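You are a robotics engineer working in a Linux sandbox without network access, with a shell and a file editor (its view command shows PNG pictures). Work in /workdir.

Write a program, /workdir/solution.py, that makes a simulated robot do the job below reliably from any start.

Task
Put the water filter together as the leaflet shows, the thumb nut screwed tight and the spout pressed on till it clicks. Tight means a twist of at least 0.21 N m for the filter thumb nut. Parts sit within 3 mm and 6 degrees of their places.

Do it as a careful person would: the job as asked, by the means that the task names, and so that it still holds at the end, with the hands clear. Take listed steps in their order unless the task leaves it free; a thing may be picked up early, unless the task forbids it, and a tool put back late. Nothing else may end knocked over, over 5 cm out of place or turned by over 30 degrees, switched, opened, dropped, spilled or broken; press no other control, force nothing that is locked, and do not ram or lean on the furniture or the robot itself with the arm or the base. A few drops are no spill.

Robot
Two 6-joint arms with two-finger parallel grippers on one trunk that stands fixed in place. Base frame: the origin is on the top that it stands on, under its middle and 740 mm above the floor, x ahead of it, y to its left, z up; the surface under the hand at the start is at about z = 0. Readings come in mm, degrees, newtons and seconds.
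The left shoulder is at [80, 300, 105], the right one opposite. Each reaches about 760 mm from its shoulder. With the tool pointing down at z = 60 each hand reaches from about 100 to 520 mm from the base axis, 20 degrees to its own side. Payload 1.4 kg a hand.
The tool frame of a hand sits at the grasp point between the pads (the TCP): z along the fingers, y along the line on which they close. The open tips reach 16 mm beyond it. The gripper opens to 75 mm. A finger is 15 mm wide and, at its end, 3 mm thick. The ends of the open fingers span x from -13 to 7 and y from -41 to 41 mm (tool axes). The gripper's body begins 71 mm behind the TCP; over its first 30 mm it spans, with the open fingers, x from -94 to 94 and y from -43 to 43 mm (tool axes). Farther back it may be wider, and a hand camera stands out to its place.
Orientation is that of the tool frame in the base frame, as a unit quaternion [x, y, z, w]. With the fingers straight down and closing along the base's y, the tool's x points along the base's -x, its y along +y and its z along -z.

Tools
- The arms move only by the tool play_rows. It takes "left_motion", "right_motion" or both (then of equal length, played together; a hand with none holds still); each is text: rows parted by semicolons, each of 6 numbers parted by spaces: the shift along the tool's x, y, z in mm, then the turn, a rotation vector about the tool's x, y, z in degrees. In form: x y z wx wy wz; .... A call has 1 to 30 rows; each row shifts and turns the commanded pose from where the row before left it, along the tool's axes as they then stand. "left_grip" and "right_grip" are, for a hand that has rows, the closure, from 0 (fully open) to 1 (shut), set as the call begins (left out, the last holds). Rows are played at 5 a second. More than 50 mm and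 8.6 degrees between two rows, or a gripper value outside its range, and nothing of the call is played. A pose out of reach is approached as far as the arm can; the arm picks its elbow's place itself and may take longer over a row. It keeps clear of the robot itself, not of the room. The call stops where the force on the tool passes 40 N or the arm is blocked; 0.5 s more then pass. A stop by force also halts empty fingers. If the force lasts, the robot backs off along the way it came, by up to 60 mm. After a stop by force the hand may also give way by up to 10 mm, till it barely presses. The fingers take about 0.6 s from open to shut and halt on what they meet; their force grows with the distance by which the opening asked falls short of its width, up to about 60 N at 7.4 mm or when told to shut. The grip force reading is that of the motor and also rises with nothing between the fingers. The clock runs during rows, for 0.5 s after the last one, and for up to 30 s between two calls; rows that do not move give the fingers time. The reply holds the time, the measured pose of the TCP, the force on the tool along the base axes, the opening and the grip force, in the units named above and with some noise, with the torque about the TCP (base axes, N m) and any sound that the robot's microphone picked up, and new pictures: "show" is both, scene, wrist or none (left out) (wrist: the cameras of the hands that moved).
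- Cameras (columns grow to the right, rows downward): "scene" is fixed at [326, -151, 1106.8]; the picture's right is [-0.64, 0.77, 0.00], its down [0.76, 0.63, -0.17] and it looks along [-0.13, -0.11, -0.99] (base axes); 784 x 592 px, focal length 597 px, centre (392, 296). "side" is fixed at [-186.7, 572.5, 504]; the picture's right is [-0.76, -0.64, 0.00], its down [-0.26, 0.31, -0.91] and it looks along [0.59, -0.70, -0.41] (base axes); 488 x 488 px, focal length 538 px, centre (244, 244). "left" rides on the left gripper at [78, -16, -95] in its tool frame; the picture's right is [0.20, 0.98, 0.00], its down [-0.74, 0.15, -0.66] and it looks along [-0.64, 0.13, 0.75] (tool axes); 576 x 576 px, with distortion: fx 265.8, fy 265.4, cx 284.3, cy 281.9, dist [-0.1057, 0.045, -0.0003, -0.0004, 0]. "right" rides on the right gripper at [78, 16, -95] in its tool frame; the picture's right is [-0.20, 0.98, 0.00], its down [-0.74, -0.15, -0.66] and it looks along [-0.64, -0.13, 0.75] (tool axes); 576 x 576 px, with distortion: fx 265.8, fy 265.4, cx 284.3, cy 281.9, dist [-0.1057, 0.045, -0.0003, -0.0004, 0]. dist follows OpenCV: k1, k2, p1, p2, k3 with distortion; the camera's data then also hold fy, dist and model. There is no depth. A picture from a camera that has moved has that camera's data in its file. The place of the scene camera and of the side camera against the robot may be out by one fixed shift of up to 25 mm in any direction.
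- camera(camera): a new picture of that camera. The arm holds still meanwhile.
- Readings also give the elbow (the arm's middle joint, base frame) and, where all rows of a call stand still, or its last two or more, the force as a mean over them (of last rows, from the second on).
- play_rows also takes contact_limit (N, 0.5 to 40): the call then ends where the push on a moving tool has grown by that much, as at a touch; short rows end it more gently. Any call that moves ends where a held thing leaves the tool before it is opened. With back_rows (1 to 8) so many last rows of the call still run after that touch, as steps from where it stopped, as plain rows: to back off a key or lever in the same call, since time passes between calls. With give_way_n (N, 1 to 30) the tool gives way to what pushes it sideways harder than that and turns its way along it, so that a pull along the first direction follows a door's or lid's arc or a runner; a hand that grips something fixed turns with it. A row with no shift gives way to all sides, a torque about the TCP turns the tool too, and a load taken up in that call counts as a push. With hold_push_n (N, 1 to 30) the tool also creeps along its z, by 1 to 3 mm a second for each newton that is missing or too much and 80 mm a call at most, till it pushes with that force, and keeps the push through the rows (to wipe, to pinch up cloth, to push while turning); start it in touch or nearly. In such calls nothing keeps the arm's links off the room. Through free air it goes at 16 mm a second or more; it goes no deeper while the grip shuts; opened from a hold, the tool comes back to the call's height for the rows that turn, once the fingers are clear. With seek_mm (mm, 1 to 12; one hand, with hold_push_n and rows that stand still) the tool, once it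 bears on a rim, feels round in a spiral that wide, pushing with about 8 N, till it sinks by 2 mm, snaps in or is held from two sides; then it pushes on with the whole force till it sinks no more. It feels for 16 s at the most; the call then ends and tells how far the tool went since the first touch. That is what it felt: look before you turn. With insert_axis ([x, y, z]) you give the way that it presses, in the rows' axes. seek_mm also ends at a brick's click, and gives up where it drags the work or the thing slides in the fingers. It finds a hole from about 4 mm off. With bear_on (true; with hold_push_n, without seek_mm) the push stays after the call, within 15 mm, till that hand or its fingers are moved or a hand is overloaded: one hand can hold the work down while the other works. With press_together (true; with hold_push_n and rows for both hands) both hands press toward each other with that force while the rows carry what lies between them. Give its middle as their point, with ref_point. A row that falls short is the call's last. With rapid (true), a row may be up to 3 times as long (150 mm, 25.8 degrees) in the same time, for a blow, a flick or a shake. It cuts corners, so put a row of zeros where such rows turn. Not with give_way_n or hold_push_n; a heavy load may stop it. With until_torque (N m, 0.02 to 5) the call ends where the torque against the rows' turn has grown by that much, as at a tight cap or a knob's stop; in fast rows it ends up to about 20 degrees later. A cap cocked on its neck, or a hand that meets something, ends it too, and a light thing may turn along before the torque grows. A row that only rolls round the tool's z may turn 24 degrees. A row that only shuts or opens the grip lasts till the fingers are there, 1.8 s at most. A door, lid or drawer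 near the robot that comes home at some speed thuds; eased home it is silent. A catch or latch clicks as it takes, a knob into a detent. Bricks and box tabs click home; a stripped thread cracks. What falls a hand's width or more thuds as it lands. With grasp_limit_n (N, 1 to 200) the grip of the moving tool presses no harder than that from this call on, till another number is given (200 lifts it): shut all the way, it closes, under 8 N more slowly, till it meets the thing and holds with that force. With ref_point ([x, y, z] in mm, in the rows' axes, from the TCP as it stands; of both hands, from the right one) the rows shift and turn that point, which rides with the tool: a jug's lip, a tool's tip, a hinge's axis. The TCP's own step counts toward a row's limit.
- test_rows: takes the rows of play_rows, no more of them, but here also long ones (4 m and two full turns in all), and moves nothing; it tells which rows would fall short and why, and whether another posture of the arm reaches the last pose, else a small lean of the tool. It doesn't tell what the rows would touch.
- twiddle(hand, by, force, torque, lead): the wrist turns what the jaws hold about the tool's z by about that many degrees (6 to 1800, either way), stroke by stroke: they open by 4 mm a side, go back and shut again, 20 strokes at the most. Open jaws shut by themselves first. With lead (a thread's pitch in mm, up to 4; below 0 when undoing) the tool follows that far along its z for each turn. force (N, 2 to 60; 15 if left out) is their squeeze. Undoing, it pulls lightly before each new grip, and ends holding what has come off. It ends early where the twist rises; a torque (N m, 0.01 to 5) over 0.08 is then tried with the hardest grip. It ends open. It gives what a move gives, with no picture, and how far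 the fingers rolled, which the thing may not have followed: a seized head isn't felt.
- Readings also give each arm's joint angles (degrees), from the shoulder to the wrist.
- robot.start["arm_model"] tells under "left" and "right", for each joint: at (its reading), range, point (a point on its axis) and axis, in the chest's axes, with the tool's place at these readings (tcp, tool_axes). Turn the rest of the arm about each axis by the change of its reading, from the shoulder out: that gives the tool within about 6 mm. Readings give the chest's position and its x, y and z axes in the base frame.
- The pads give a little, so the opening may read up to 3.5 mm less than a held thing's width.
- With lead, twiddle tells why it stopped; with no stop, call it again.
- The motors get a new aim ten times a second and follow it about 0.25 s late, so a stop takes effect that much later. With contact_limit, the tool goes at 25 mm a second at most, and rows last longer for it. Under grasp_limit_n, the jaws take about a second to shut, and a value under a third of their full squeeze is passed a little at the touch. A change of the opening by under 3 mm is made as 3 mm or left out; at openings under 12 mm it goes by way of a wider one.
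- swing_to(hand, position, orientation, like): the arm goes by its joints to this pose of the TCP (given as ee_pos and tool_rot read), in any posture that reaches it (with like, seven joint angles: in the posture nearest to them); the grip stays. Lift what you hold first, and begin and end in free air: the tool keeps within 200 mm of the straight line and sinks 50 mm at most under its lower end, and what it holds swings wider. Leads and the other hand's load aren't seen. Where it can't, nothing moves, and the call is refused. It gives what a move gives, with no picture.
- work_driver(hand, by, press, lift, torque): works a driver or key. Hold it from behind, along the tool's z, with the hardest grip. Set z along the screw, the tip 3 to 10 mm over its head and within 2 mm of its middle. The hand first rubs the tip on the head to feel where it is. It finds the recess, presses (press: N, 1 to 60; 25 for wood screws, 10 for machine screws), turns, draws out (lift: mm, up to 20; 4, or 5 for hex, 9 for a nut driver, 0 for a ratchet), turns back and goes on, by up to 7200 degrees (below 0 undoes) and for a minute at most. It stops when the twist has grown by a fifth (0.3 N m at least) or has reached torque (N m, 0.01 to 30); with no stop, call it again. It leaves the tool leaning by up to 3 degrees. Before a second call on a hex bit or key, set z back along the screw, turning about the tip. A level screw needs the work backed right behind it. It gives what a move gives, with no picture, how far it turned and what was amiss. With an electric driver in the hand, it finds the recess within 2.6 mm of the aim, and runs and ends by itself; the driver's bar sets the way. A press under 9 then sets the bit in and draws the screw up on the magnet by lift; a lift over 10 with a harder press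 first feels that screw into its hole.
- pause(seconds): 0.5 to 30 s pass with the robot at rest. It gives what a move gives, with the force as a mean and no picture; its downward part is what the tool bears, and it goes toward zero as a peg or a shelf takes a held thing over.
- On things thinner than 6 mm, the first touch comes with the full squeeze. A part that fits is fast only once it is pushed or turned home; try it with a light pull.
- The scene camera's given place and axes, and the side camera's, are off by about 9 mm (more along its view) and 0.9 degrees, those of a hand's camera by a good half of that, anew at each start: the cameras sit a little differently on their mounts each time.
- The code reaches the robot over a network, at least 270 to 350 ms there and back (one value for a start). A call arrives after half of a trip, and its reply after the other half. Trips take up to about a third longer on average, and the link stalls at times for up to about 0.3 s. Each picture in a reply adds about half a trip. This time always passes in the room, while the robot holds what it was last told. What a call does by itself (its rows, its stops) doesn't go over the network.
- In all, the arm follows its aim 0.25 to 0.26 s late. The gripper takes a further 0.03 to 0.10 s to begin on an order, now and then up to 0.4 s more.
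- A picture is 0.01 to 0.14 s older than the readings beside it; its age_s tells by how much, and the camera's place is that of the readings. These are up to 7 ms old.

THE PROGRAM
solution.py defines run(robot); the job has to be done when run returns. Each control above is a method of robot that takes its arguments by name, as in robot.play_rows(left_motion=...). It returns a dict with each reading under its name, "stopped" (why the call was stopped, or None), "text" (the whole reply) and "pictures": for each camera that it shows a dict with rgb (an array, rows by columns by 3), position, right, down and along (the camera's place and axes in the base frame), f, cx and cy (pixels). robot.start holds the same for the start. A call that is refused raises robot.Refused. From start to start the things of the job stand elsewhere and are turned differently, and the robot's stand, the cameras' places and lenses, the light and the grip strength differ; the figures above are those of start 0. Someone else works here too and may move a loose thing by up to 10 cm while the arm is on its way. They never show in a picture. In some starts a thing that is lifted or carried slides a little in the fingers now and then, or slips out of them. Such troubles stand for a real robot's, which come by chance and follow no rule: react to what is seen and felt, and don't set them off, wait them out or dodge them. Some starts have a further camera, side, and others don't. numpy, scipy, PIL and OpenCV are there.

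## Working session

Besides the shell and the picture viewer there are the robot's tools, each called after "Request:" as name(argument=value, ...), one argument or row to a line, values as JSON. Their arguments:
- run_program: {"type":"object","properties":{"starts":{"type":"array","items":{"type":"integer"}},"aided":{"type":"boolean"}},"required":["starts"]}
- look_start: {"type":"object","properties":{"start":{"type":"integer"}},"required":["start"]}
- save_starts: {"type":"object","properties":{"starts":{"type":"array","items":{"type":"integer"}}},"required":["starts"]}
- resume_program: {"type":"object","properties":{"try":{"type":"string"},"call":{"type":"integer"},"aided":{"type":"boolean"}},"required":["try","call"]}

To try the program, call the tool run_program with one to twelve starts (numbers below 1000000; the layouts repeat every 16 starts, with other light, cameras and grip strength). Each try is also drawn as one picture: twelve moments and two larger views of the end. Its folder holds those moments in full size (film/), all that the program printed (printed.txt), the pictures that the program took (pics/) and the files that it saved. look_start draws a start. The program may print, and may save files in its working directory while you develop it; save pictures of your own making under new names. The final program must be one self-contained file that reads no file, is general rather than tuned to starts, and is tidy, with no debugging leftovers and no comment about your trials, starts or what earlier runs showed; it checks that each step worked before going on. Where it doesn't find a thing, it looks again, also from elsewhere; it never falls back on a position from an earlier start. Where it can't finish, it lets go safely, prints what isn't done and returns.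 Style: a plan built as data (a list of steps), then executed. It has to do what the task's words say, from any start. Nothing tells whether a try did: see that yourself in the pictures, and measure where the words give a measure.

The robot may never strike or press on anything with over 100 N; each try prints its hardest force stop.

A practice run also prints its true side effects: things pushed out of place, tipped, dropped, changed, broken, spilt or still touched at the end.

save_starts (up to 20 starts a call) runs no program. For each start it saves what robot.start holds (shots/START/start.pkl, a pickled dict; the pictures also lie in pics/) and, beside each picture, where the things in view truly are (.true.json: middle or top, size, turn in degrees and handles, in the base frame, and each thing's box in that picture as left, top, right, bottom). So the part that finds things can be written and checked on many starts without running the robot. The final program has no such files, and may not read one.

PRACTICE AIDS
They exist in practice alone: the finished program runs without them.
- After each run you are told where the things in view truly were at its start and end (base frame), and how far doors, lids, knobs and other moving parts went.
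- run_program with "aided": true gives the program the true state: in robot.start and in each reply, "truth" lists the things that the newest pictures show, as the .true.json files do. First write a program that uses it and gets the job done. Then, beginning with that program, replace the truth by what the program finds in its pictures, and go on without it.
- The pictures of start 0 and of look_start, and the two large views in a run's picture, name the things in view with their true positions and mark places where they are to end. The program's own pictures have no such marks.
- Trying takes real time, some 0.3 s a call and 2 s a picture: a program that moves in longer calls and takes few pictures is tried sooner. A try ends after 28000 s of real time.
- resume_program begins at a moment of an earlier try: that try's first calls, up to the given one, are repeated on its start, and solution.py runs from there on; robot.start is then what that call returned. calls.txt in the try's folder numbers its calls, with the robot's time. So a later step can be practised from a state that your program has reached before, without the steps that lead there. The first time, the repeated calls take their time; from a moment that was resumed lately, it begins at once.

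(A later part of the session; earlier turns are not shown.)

View /workdir/v/a.png

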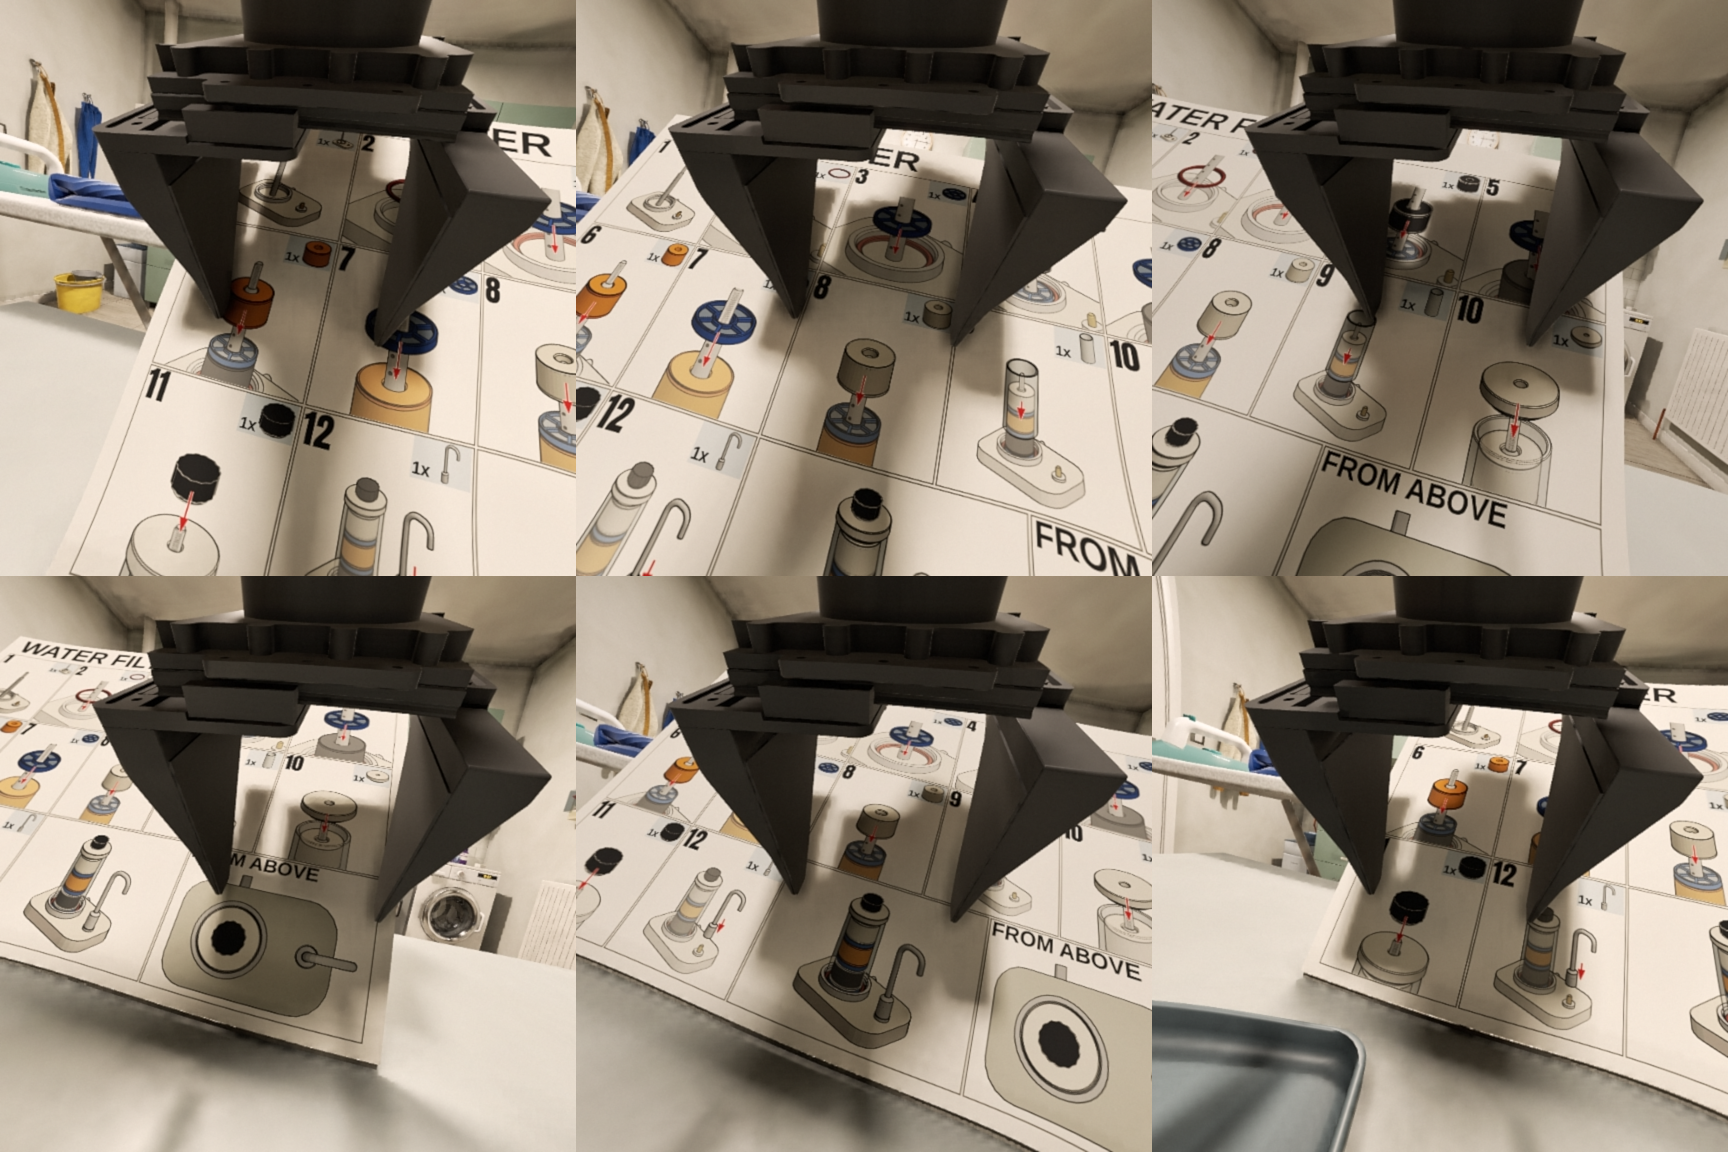

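```bash
cd /workdir; cat > kin.py <<'EOF'
import numpy as np, pickle
from scipy.spatial.transform import Rotation as Rot
DOWN = np.diag([-1.0, 1.0, -1.0])
def rot(axis, deg):
    return Rot.from_rotvec(np.asarray(axis,float)*np.radians(deg)).as_matrix()
X,Y,Z=np.eye(3)
def ori(yaw=0, pitch=0):
    return rot(Z,yaw) @ rot(Y,-pitch) @ DOWN
J=[0,1,3,4,5,6]
class Model:
    def __init__(s, start, name):
        m=start['arm_model'][name]
        c=np.array(start['chest position'])
        s.at=np.array(m['at'])[J]; s.rng=np.array(m['range'])[J]
        s.pt=np.array(m['point'])[J]+c; s.ax=np.array(m['axis'])[J]; s.ax/=np.linalg.norm(s.ax,axis=1)[:,None]
        s.tcp=np.array(m['tcp'])+c
        u,_,v=np.linalg.svd(np.array(m['tool_axes']).T); s.R=u@v
    def fk(s,q,jac=False):
        R=np.eye(3);t=np.zeros(3);A=[];P=[]
        for i in range(6):
            A.append(R@s.ax[i]);P.append(R@s.pt[i]+t)
            Ri=rot(s.ax[i],q[i]-s.at[i])
            t=t+R@(s.pt[i]-Ri@s.pt[i]);R=R@Ri
        p=R@s.tcp+t
        if jac:
            A=np.array(A);P=np.array(P)
            return p,R@s.R,np.vstack([np.cross(A,p-P).T,A.T]),P
        return p,R@s.R
    def ik(s,p,R,q=None,clip=False):
        q=np.array(s.at if q is None else q,float)
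        for _ in range(60):
            pp,RR,Jm,_=s.fk(q,True)
            e=np.r_[p-pp,200*Rot.from_matrix(R@RR.T).as_rotvec()]
            if np.linalg.norm(e)<0.02: break
            Jm=Jm*np.r_[1,1,1,200,200,200][:,None]
            d=np.degrees(np.linalg.solve(Jm.T@Jm+25*np.eye(6),Jm.T@e))
            q=q+d*min(1,20/np.abs(d).max())
            if clip: q=np.clip(q,s.rng[:,0],s.rng[:,1])
        return q,np.linalg.norm(e)
    def margin(s,q):
        return np.min(np.minimum(q-s.rng[:,0],s.rng[:,1]-q))
EOF
python3 -c "
from kin import *
st=pickle.load(open('shots/3/start.pkl','rb'))
m=Model(st,'left')
print(m.fk([0.9, 21.4, 82.1, 40.7, 89.6, 1.1])[0], 533.4,290.9,131.6)
print(m.fk([40.6, 33.2, 65.5, 46.2, 115.8, 30.7])[0], 488,1.6,135.4)
for pitch in (0,5,10,15,20,30,40,50,60):
    out=[]
    for r in range(120,700,40):
        best=None;lo=None;q=None
        for z in range(10,420,5):
            q2,e=m.ik(np.array([60+r,300,z]),ori(0,pitch),q)
            if e<0.5:
                q=q2
                if m.margin(q)>=0:
                    best=z
                    if lo is None: lo=z
        out.append('%d:%s-%s'%(r,lo,best))
    print(pitch,' '.join(out))
"

```

```text
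[533.35869984 290.40254757 131.48877026] 533.4 290.9 131.6
[488.0974543    1.59147422 135.53990685] 488 1.6 135.4
0 120:10-155 160:10-170 200:10-175 240:10-175 280:10-170 320:10-160 360:10-140 400:10-110 440:10-65 480:None-None 520:None-None 560:None-None 600:None-None 640:None-None 680:None-None
5 120:10-170 160:10-185 200:10-195 240:10-195 280:10-195 320:10-185 360:10-165 400:10-140 440:10-105 480:10-40 520:None-None 560:None-None 600:None-None 640:None-None 680:None-None
10 120:10-180 160:10-200 200:10-210 240:10-215 280:10-215 320:10-205 360:10-195 400:10-170 440:10-140 480:10-85 520:None-None 560:None-None 600:None-None 640:None-None 680:None-None
15 120:10-195 160:10-215 200:10-230 240:10-235 280:10-235 320:10-230 360:10-220 400:10-200 440:10-170 480:10-125 520:10-50 560:None-None 600:None-None 640:None-None 680:None-None
20 120:10-210 160:10-230 200:10-250 240:10-255 280:10-260 320:10-255 360:10-245 400:10-225 440:10-200 480:10-160 520:10-100 560:None-None 600:None-None 640:None-None 680:None-None
30 120:10-240 160:10-270 200:10-290 240:10-300 280:10-305 320:10-305 360:10-295 400:10-280 440:10-260 480:10-225 520:10-175 560:10-115 600:10-10 640:None-None 680:None-None
40 120:10-285 160:10-315 200:10-335 240:10-345 280:10-350 320:10-350 360:10-345 400:10-330 440:10-310 480:10-280 520:10-240 560:10-195 600:10-130 640:10-25 680:None-None
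50 120:70-335 160:10-365 200:10-385 240:10-395 280:10-400 320:10-400 360:10-395 400:10-380 440:10-360 480:10-335 520:10-300 560:10-260 600:10-210 640:10-140 680:10-30
60 120:135-390 160:85-415 200:35-415 240:25-415 280:10-415 320:10-415 360:10-415 400:10-415 440:10-405 480:10-385 520:10-355 560:10-320 600:10-280 640:10-225 680:10-150
```

```bash
cd /workdir; python3 -c "
from PIL import Image
im=Image.new('RGB',(1600,1200))
im.paste(Image.open('shots/7/pics/000_side.png').crop((0,50,220,270)).resize((800,800),Image.LANCZOS),(0,0))
im.paste(Image.open('shots/2/pics/000_side.png').crop((40,130,260,350)).resize((800,800),Image.LANCZOS),(800,0))
im.paste(Image.open('shots/6/pics/000_side.png').crop((150,180,370,350)).resize((520,400),Image.LANCZOS),(0,800))
im.paste(Image.open('shots/4/pics/000_side.png').crop((240,90,420,230)).resize((520,400),Image.LANCZOS),(520,800))
im.paste(Image.open('shots/5/pics/000_side.png').crop((90,80,240,200)).resize((520,400),Image.LANCZOS),(1040,800))
im=im.point(lambda v:int(255*(v/255)**0.55))
im.save('v/a.png')"
```

```text
(no output)
```

View /workdir/v/a.png

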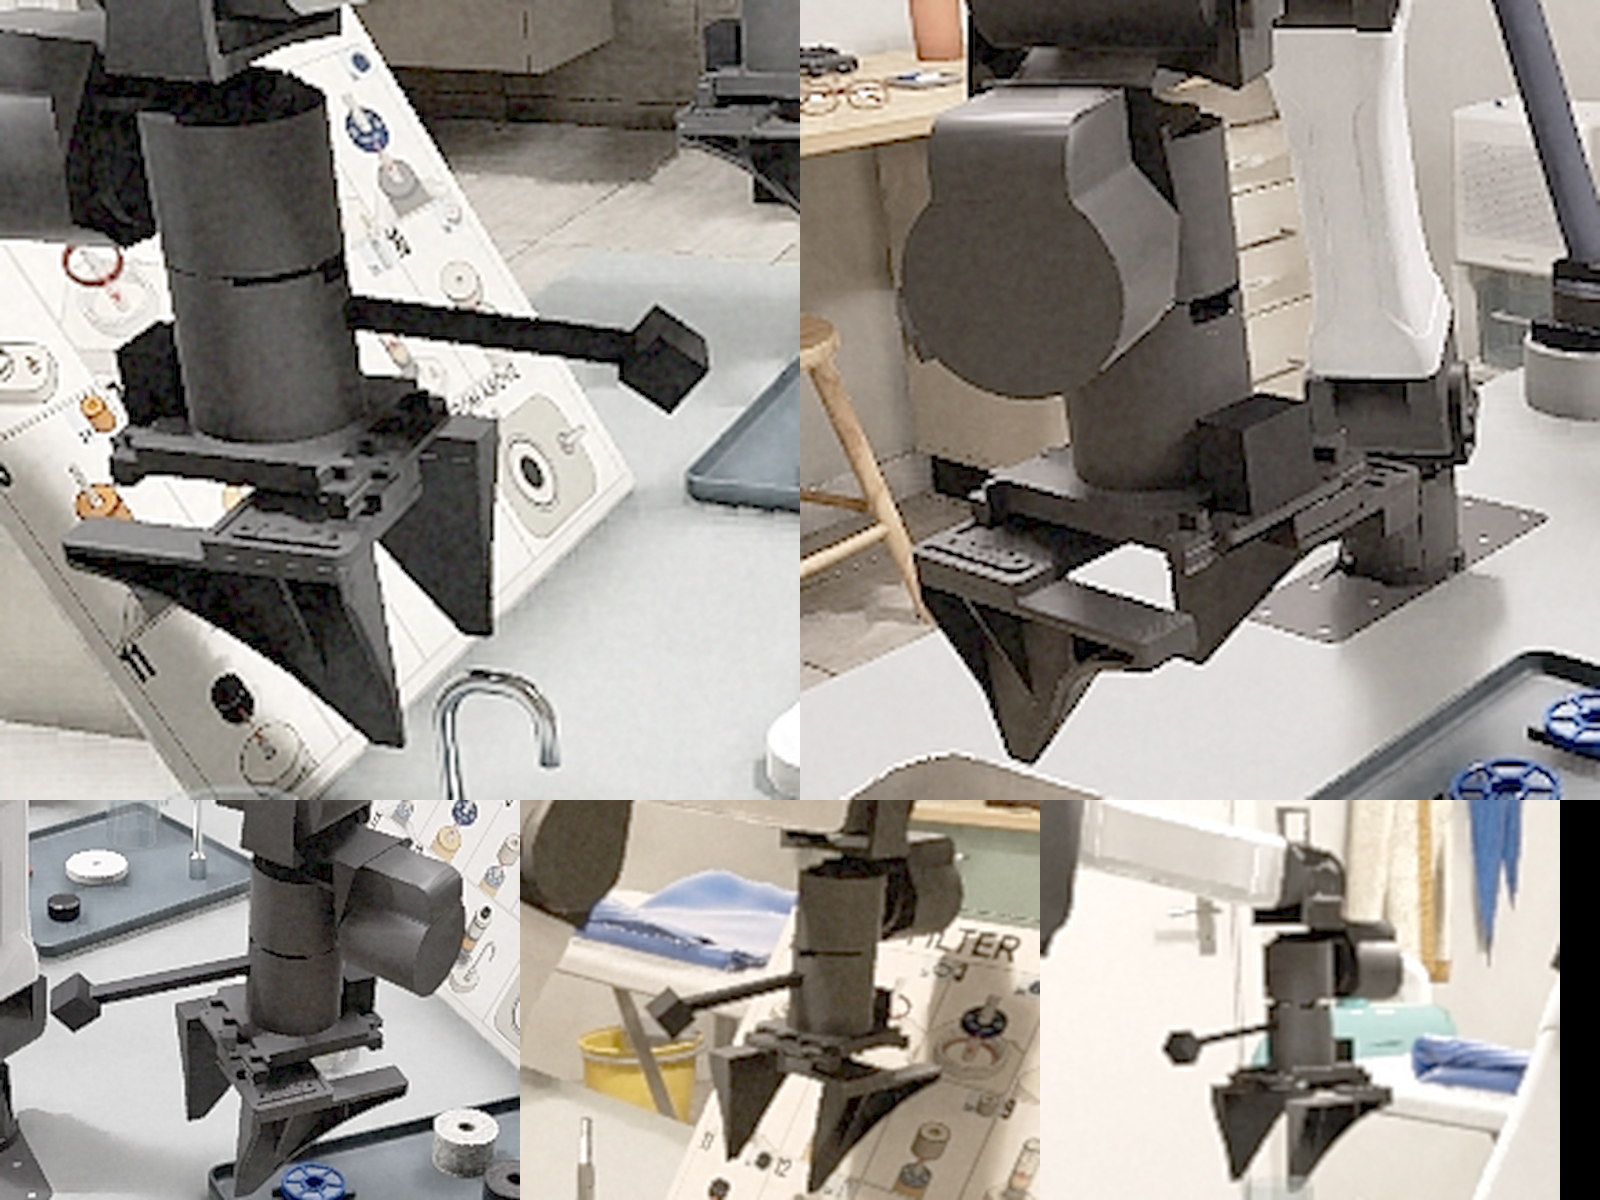

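```bash
cd /workdir; cat > exp1.py <<'EOF'
LOG=[]
class Arm:
    def __init__(s, robot, name):
        s.robot, s.name = robot, name
        s.m=Model(robot.start,name)
        s.q=s.m.at.copy()
        s.take(robot.start)
        s.cp, s.cR = s.p.copy(), s.R.copy()
        s.cq=s.q.copy()
    def take(s, r):
        s.p = np.array(r[s.name + '_ee_pos'], float)
        s.R = Rot.from_quat(r[s.name + '_tool_rot']).as_matrix()
        s.q,_=s.m.ik(s.p,s.R,np.array(r[s.name+'_joint angles'])[J])
        s.r = r
    def go(s, p, R=None, step=30, hold=0, **kw):
        R = s.cR if R is None else R
        p = np.array(p, float)
        w = Rot.from_matrix(s.cR.T @ R).as_rotvec()
        n = int(max(1, np.ceil(np.linalg.norm(p - s.cp) / step), np.ceil(np.degrees(np.linalg.norm(w)) / 7)))
        rows = []
        Rk = s.cR
        for k in range(n):
            rows.append(list(Rk.T @ (p - s.cp) / n) + list(np.degrees(w) / n))
            Rk = Rk @ Rot.from_rotvec(w / n).as_matrix()
        rows+=[[0]*6]*hold
        txt = '; '.join(' '.join('%.3f' % v for v in r) for r in rows)
        r = s.robot.play_rows(**{s.name + '_motion': txt}, **kw)
        s.cp, s.cR = p, R
        s.cq,_=s.m.ik(p,R,s.cq)
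        s.take(r)
        s.log()
        return r
    def log(s):
        r=s.r
        LOG.append(dict(arm=s.name,cq=s.cq.copy(),q=s.q.copy(),cp=s.cp,cR=s.cR,r={k:v for k,v in r.items() if k!='pictures'}))
        print(s.name[0], r['time'],'cq',np.round(s.cq,2),'q-cq',np.round(s.q-s.cq,2), 'err', np.round(s.p - s.cp, 1), r['stopped'], r[s.name+'_ft_force'], r[s.name+'_torque'], [k for k in r if 'reach' in k])
    def goq(s,q,**kw):
        return s.go(*s.m.fk(q),**kw)

def run(robot):
    np.set_printoptions(suppress=True,linewidth=200)
    L = Arm(robot, 'left')
    L.go(L.cp)
    L.go(L.cp)
    L.go([400,330,130],ori(0,25))
    for k in range(3):
        L.take(robot.pause(seconds=1)); L.log()
    L.go([400,330,200],ori(0,25))
    for k in range(3):
        L.take(robot.pause(seconds=1)); L.log()
    L.go(L.cp)
    for j in range(6):
        print('joint',j)
        st=0.6 if j<3 else 1.0
        for d in [1]*6+[-1]*12+[1]*6:
            q=L.cq.copy(); q[j]+=d*st
            L.goq(q)
    print(robot.test_rows(left_motion='0 0 -300 0 0 0')['text'])
    pickle.dump(LOG,open('log.pkl','wb'))
EOF
cat kin.py exp1.py > solution.py
```

```text
(no output)
```

Request:
run_program(
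  starts=[0],
  aided=true,
)

```text
start 0: the program ran to its end; ended at 167 s after 156 calls; force stops 0; side effects: none; picture: runs/004_start0/film.png
truly, at the start (base frame, mm): filter base middle [348.0, -243.0, 82.0], turned -57.0 degrees; seal ring middle [220.0, 124.0, 15.0], turned -89.0 degrees; strainer disc middle [260.0, -472.0, 17.0], turned -90.0 degrees; carbon cartridge middle [380.0, -540.0, 21.0], turned -90.0 degrees; strainer disc middle [260.0, -540.0, 17.0], turned -90.0 degrees; resin cartridge middle [380.0, -608.0, 21.0], turned -90.0 degrees; strainer disc middle [260.0, -608.0, 17.0], turned -90.0 degrees; mineral cartridge middle [380.0, -472.0, 21.0], turned -90.0 degrees; filter sleeve middle [380.0, 127.0, 64.0], turned -89.0 degrees; filter lid middle [296.0, 70.0, 14.0], turned -89.0 degrees; filter thumb nut middle [222.0, 14.0, 16.0], turned -89.0 degrees; filter spout middle [360.0, 12.0, 66.0], turned -179.0 degrees; cartridge tray middle [330.0, -540.0, 9.0], turned -90.0 degrees; small washing tub middle [315.0, -780.0, 45.0], turned -90.0 degrees; small yellow t-shirt middle [326.0, -788.0, 36.0], its own corners (two of the hem, then the upper outer ends) [[301.0, -836.0, 5.0], [309.0, -768.0, 5.0], [294.0, -704.0, 5.0], [367.0, -833.0, 5.0]], the middle of its top edge [344.0, -728.0, 40.0], 19% lying open; housing tray middle [296.0, 70.0, 10.0], turned -89.0 degrees
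truly, at the end (base frame, mm): filter base middle [348.0, -243.0, 82.0], turned -57.0 degrees; seal ring middle [220.0, 124.0, 15.0], turned -89.0 degrees; strainer disc middle [260.0, -472.0, 17.0], turned -90.0 degrees; carbon cartridge middle [380.0, -540.0, 21.0], turned -90.0 degrees; strainer disc middle [260.0, -540.0, 17.0], turned -90.0 degrees; resin cartridge middle [380.0, -608.0, 21.0], turned -90.0 degrees; strainer disc middle [260.0, -608.0, 17.0], turned -90.0 degrees; mineral cartridge middle [380.0, -472.0, 21.0], turned -90.0 degrees; filter sleeve middle [380.0, 127.0, 64.0], turned -89.0 degrees; filter lid middle [296.0, 70.0, 14.0], turned -89.0 degrees; filter thumb nut middle [222.0, 14.0, 16.0], turned -89.0 degrees; filter spout middle [360.0, 12.0, 66.0], turned -179.0 degrees; cartridge tray middle [330.0, -540.0, 9.0], turned -90.0 degrees; small washing tub middle [315.0, -780.0, 45.0], turned -90.0 degrees; small yellow t-shirt middle [326.0, -788.0, 36.0], its own corners (two of the hem, then the upper outer ends) [[301.0, -836.0, 5.0], [309.0, -768.0, 5.0], [294.0, -704.0, 5.0], [367.0, -833.0, 5.0]], the middle of its top edge [344.0, -728.0, 40.0], 19% lying open; housing tray middle [296.0, 70.0, 10.0], turned -89.0 degrees
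-0.47 -0.78 -0.68 -0.6   0.92] err [ 4.3 -0.8  7.7] None [-1.4, 0.0, 0.3] [-0.03, -0.07, 0.02] []
l 152.5 cq [-5.53  3.45 84.68 66.97 87.67 -4.02] q-cq [-0.24 -0.61 -0.54 -0.89 -0.7   1.09] err [ 4.2 -1.   7.4] None [-1.0, 0.3, 0.5] [-0.06, -0.07, 0.03] []
l 153.7 cq [-5.53  3.45 84.68 66.97 87.67 -5.01] q-cq [-0.18 -0.54 -0.64 -0.74 -0.57  1.06] err [ 4.  -1.   7.4] None [-0.4, -0.1, -1.1] [-0.03, -0.07, 0.01] []
l 154.8 cq [-5.53  3.45 84.67 66.97 87.67 -6.01] q-cq [-0.17 -0.53 -0.67 -0.71 -0.55  1.12] err [ 4.  -1.1  7.5] None [-0.3, -0.4, 0.1] [-0.05, -0.09, 0.04] []
l 155.9 cq [-5.53  3.45 84.67 66.97 87.67 -7.01] q-cq [-0.18 -0.55 -0.61 -0.76 -0.58  1.05] err [ 4.  -1.   7.3] None [-0.6, 0.7, 0.4] [-0.05, -0.08, 0.02] []
l 157.0 cq [-5.53  3.45 84.67 66.98 87.67 -8.01] q-cq [-0.19 -0.56 -0.62 -0.73 -0.57  1.1 ] err [ 3.8 -1.   7.3] None [-1.4, -0.7, -0.8] [-0.04, -0.09, 0.02] []
l 158.0 cq [-5.53  3.45 84.67 66.98 87.67 -9.01] q-cq [-0.24 -0.66 -0.5  -0.85 -0.63  1.  ] err [ 3.8 -0.8  7.4] None [0.1, 0.7, 0.7] [-0.05, -0.07, 0.05] []
l 159.2 cq [ -5.53   3.46  84.66  66.98  87.67 -10.01] q-cq [-0.22 -0.51 -0.67 -0.72 -0.62  0.96] err [ 4.  -0.8  7.3] None [-1.0, 0.4, 1.5] [-0.04, -0.08, 0.02] []
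l 160.2 cq [ -5.53   3.46  84.66  66.98  87.67 -11.01] q-cq [-0.28 -0.6  -0.59 -0.74 -0.64  0.96] err [ 3.6 -0.6  7.4] None [0.2, -0.4, 0.8] [-0.03, -0.08, 0.04] []
l 161.2 cq [ -5.53   3.46  84.66  66.98  87.67 -10.01] q-cq [-0.19 -0.6  -0.59 -0.76 -0.49  0.01] err [3.8 0.1 7.4] None [0.9, -0.7, 1.4] [-0.07, -0.08, 0.02] []
l 162.3 cq [-5.53  3.46 84.66 66.98 87.67 -9.01] q-cq [-0.22 -0.56 -0.63 -0.71 -0.58 -0.87] err [3.9 0.7 7.4] None [-1.0, 1.1, 0.6] [-0.05, -0.08, -0.1] []
l 163.3 cq [-5.53  3.46 84.66 66.98 87.67 -8.01] q-cq [-0.33 -0.53 -0.7  -0.67 -0.7  -1.25] err [3.9 1.3 7.5] None [-1.2, 0.2, -0.5] [0.02, -0.09, -0.03] []
l 164.3 cq [-5.53  3.46 84.65 66.98 87.67 -7.01] q-cq [-0.18 -0.57 -0.63 -0.71 -0.56 -0.84] err [3.8 0.5 7.4] None [-0.2, 0.6, 0.7] [0.0, -0.06, -0.09] []
l 165.3 cq [-5.53  3.46 84.65 66.98 87.67 -6.01] q-cq [-0.25 -0.7  -0.44 -0.88 -0.66 -1.17] err [3.7 0.9 7.3] None [-0.3, 0.5, 2.0] [-0.02, -0.06, -0.06] []
l 166.3 cq [-5.53  3.47 84.65 66.98 87.67 -5.01] q-cq [-0.21 -0.7  -0.46 -0.87 -0.6  -0.97] err [3.7 0.6 7.4] None [-1.3, 0.0, -0.9] [0.01, -0.09, -0.08] []
left hand would fall short: row 1 (row 1: joint 4 at its end (1 is at the shoulder); short by 211.0 mm and 0.0 degrees; no clear posture reaches the last pose from here)
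```

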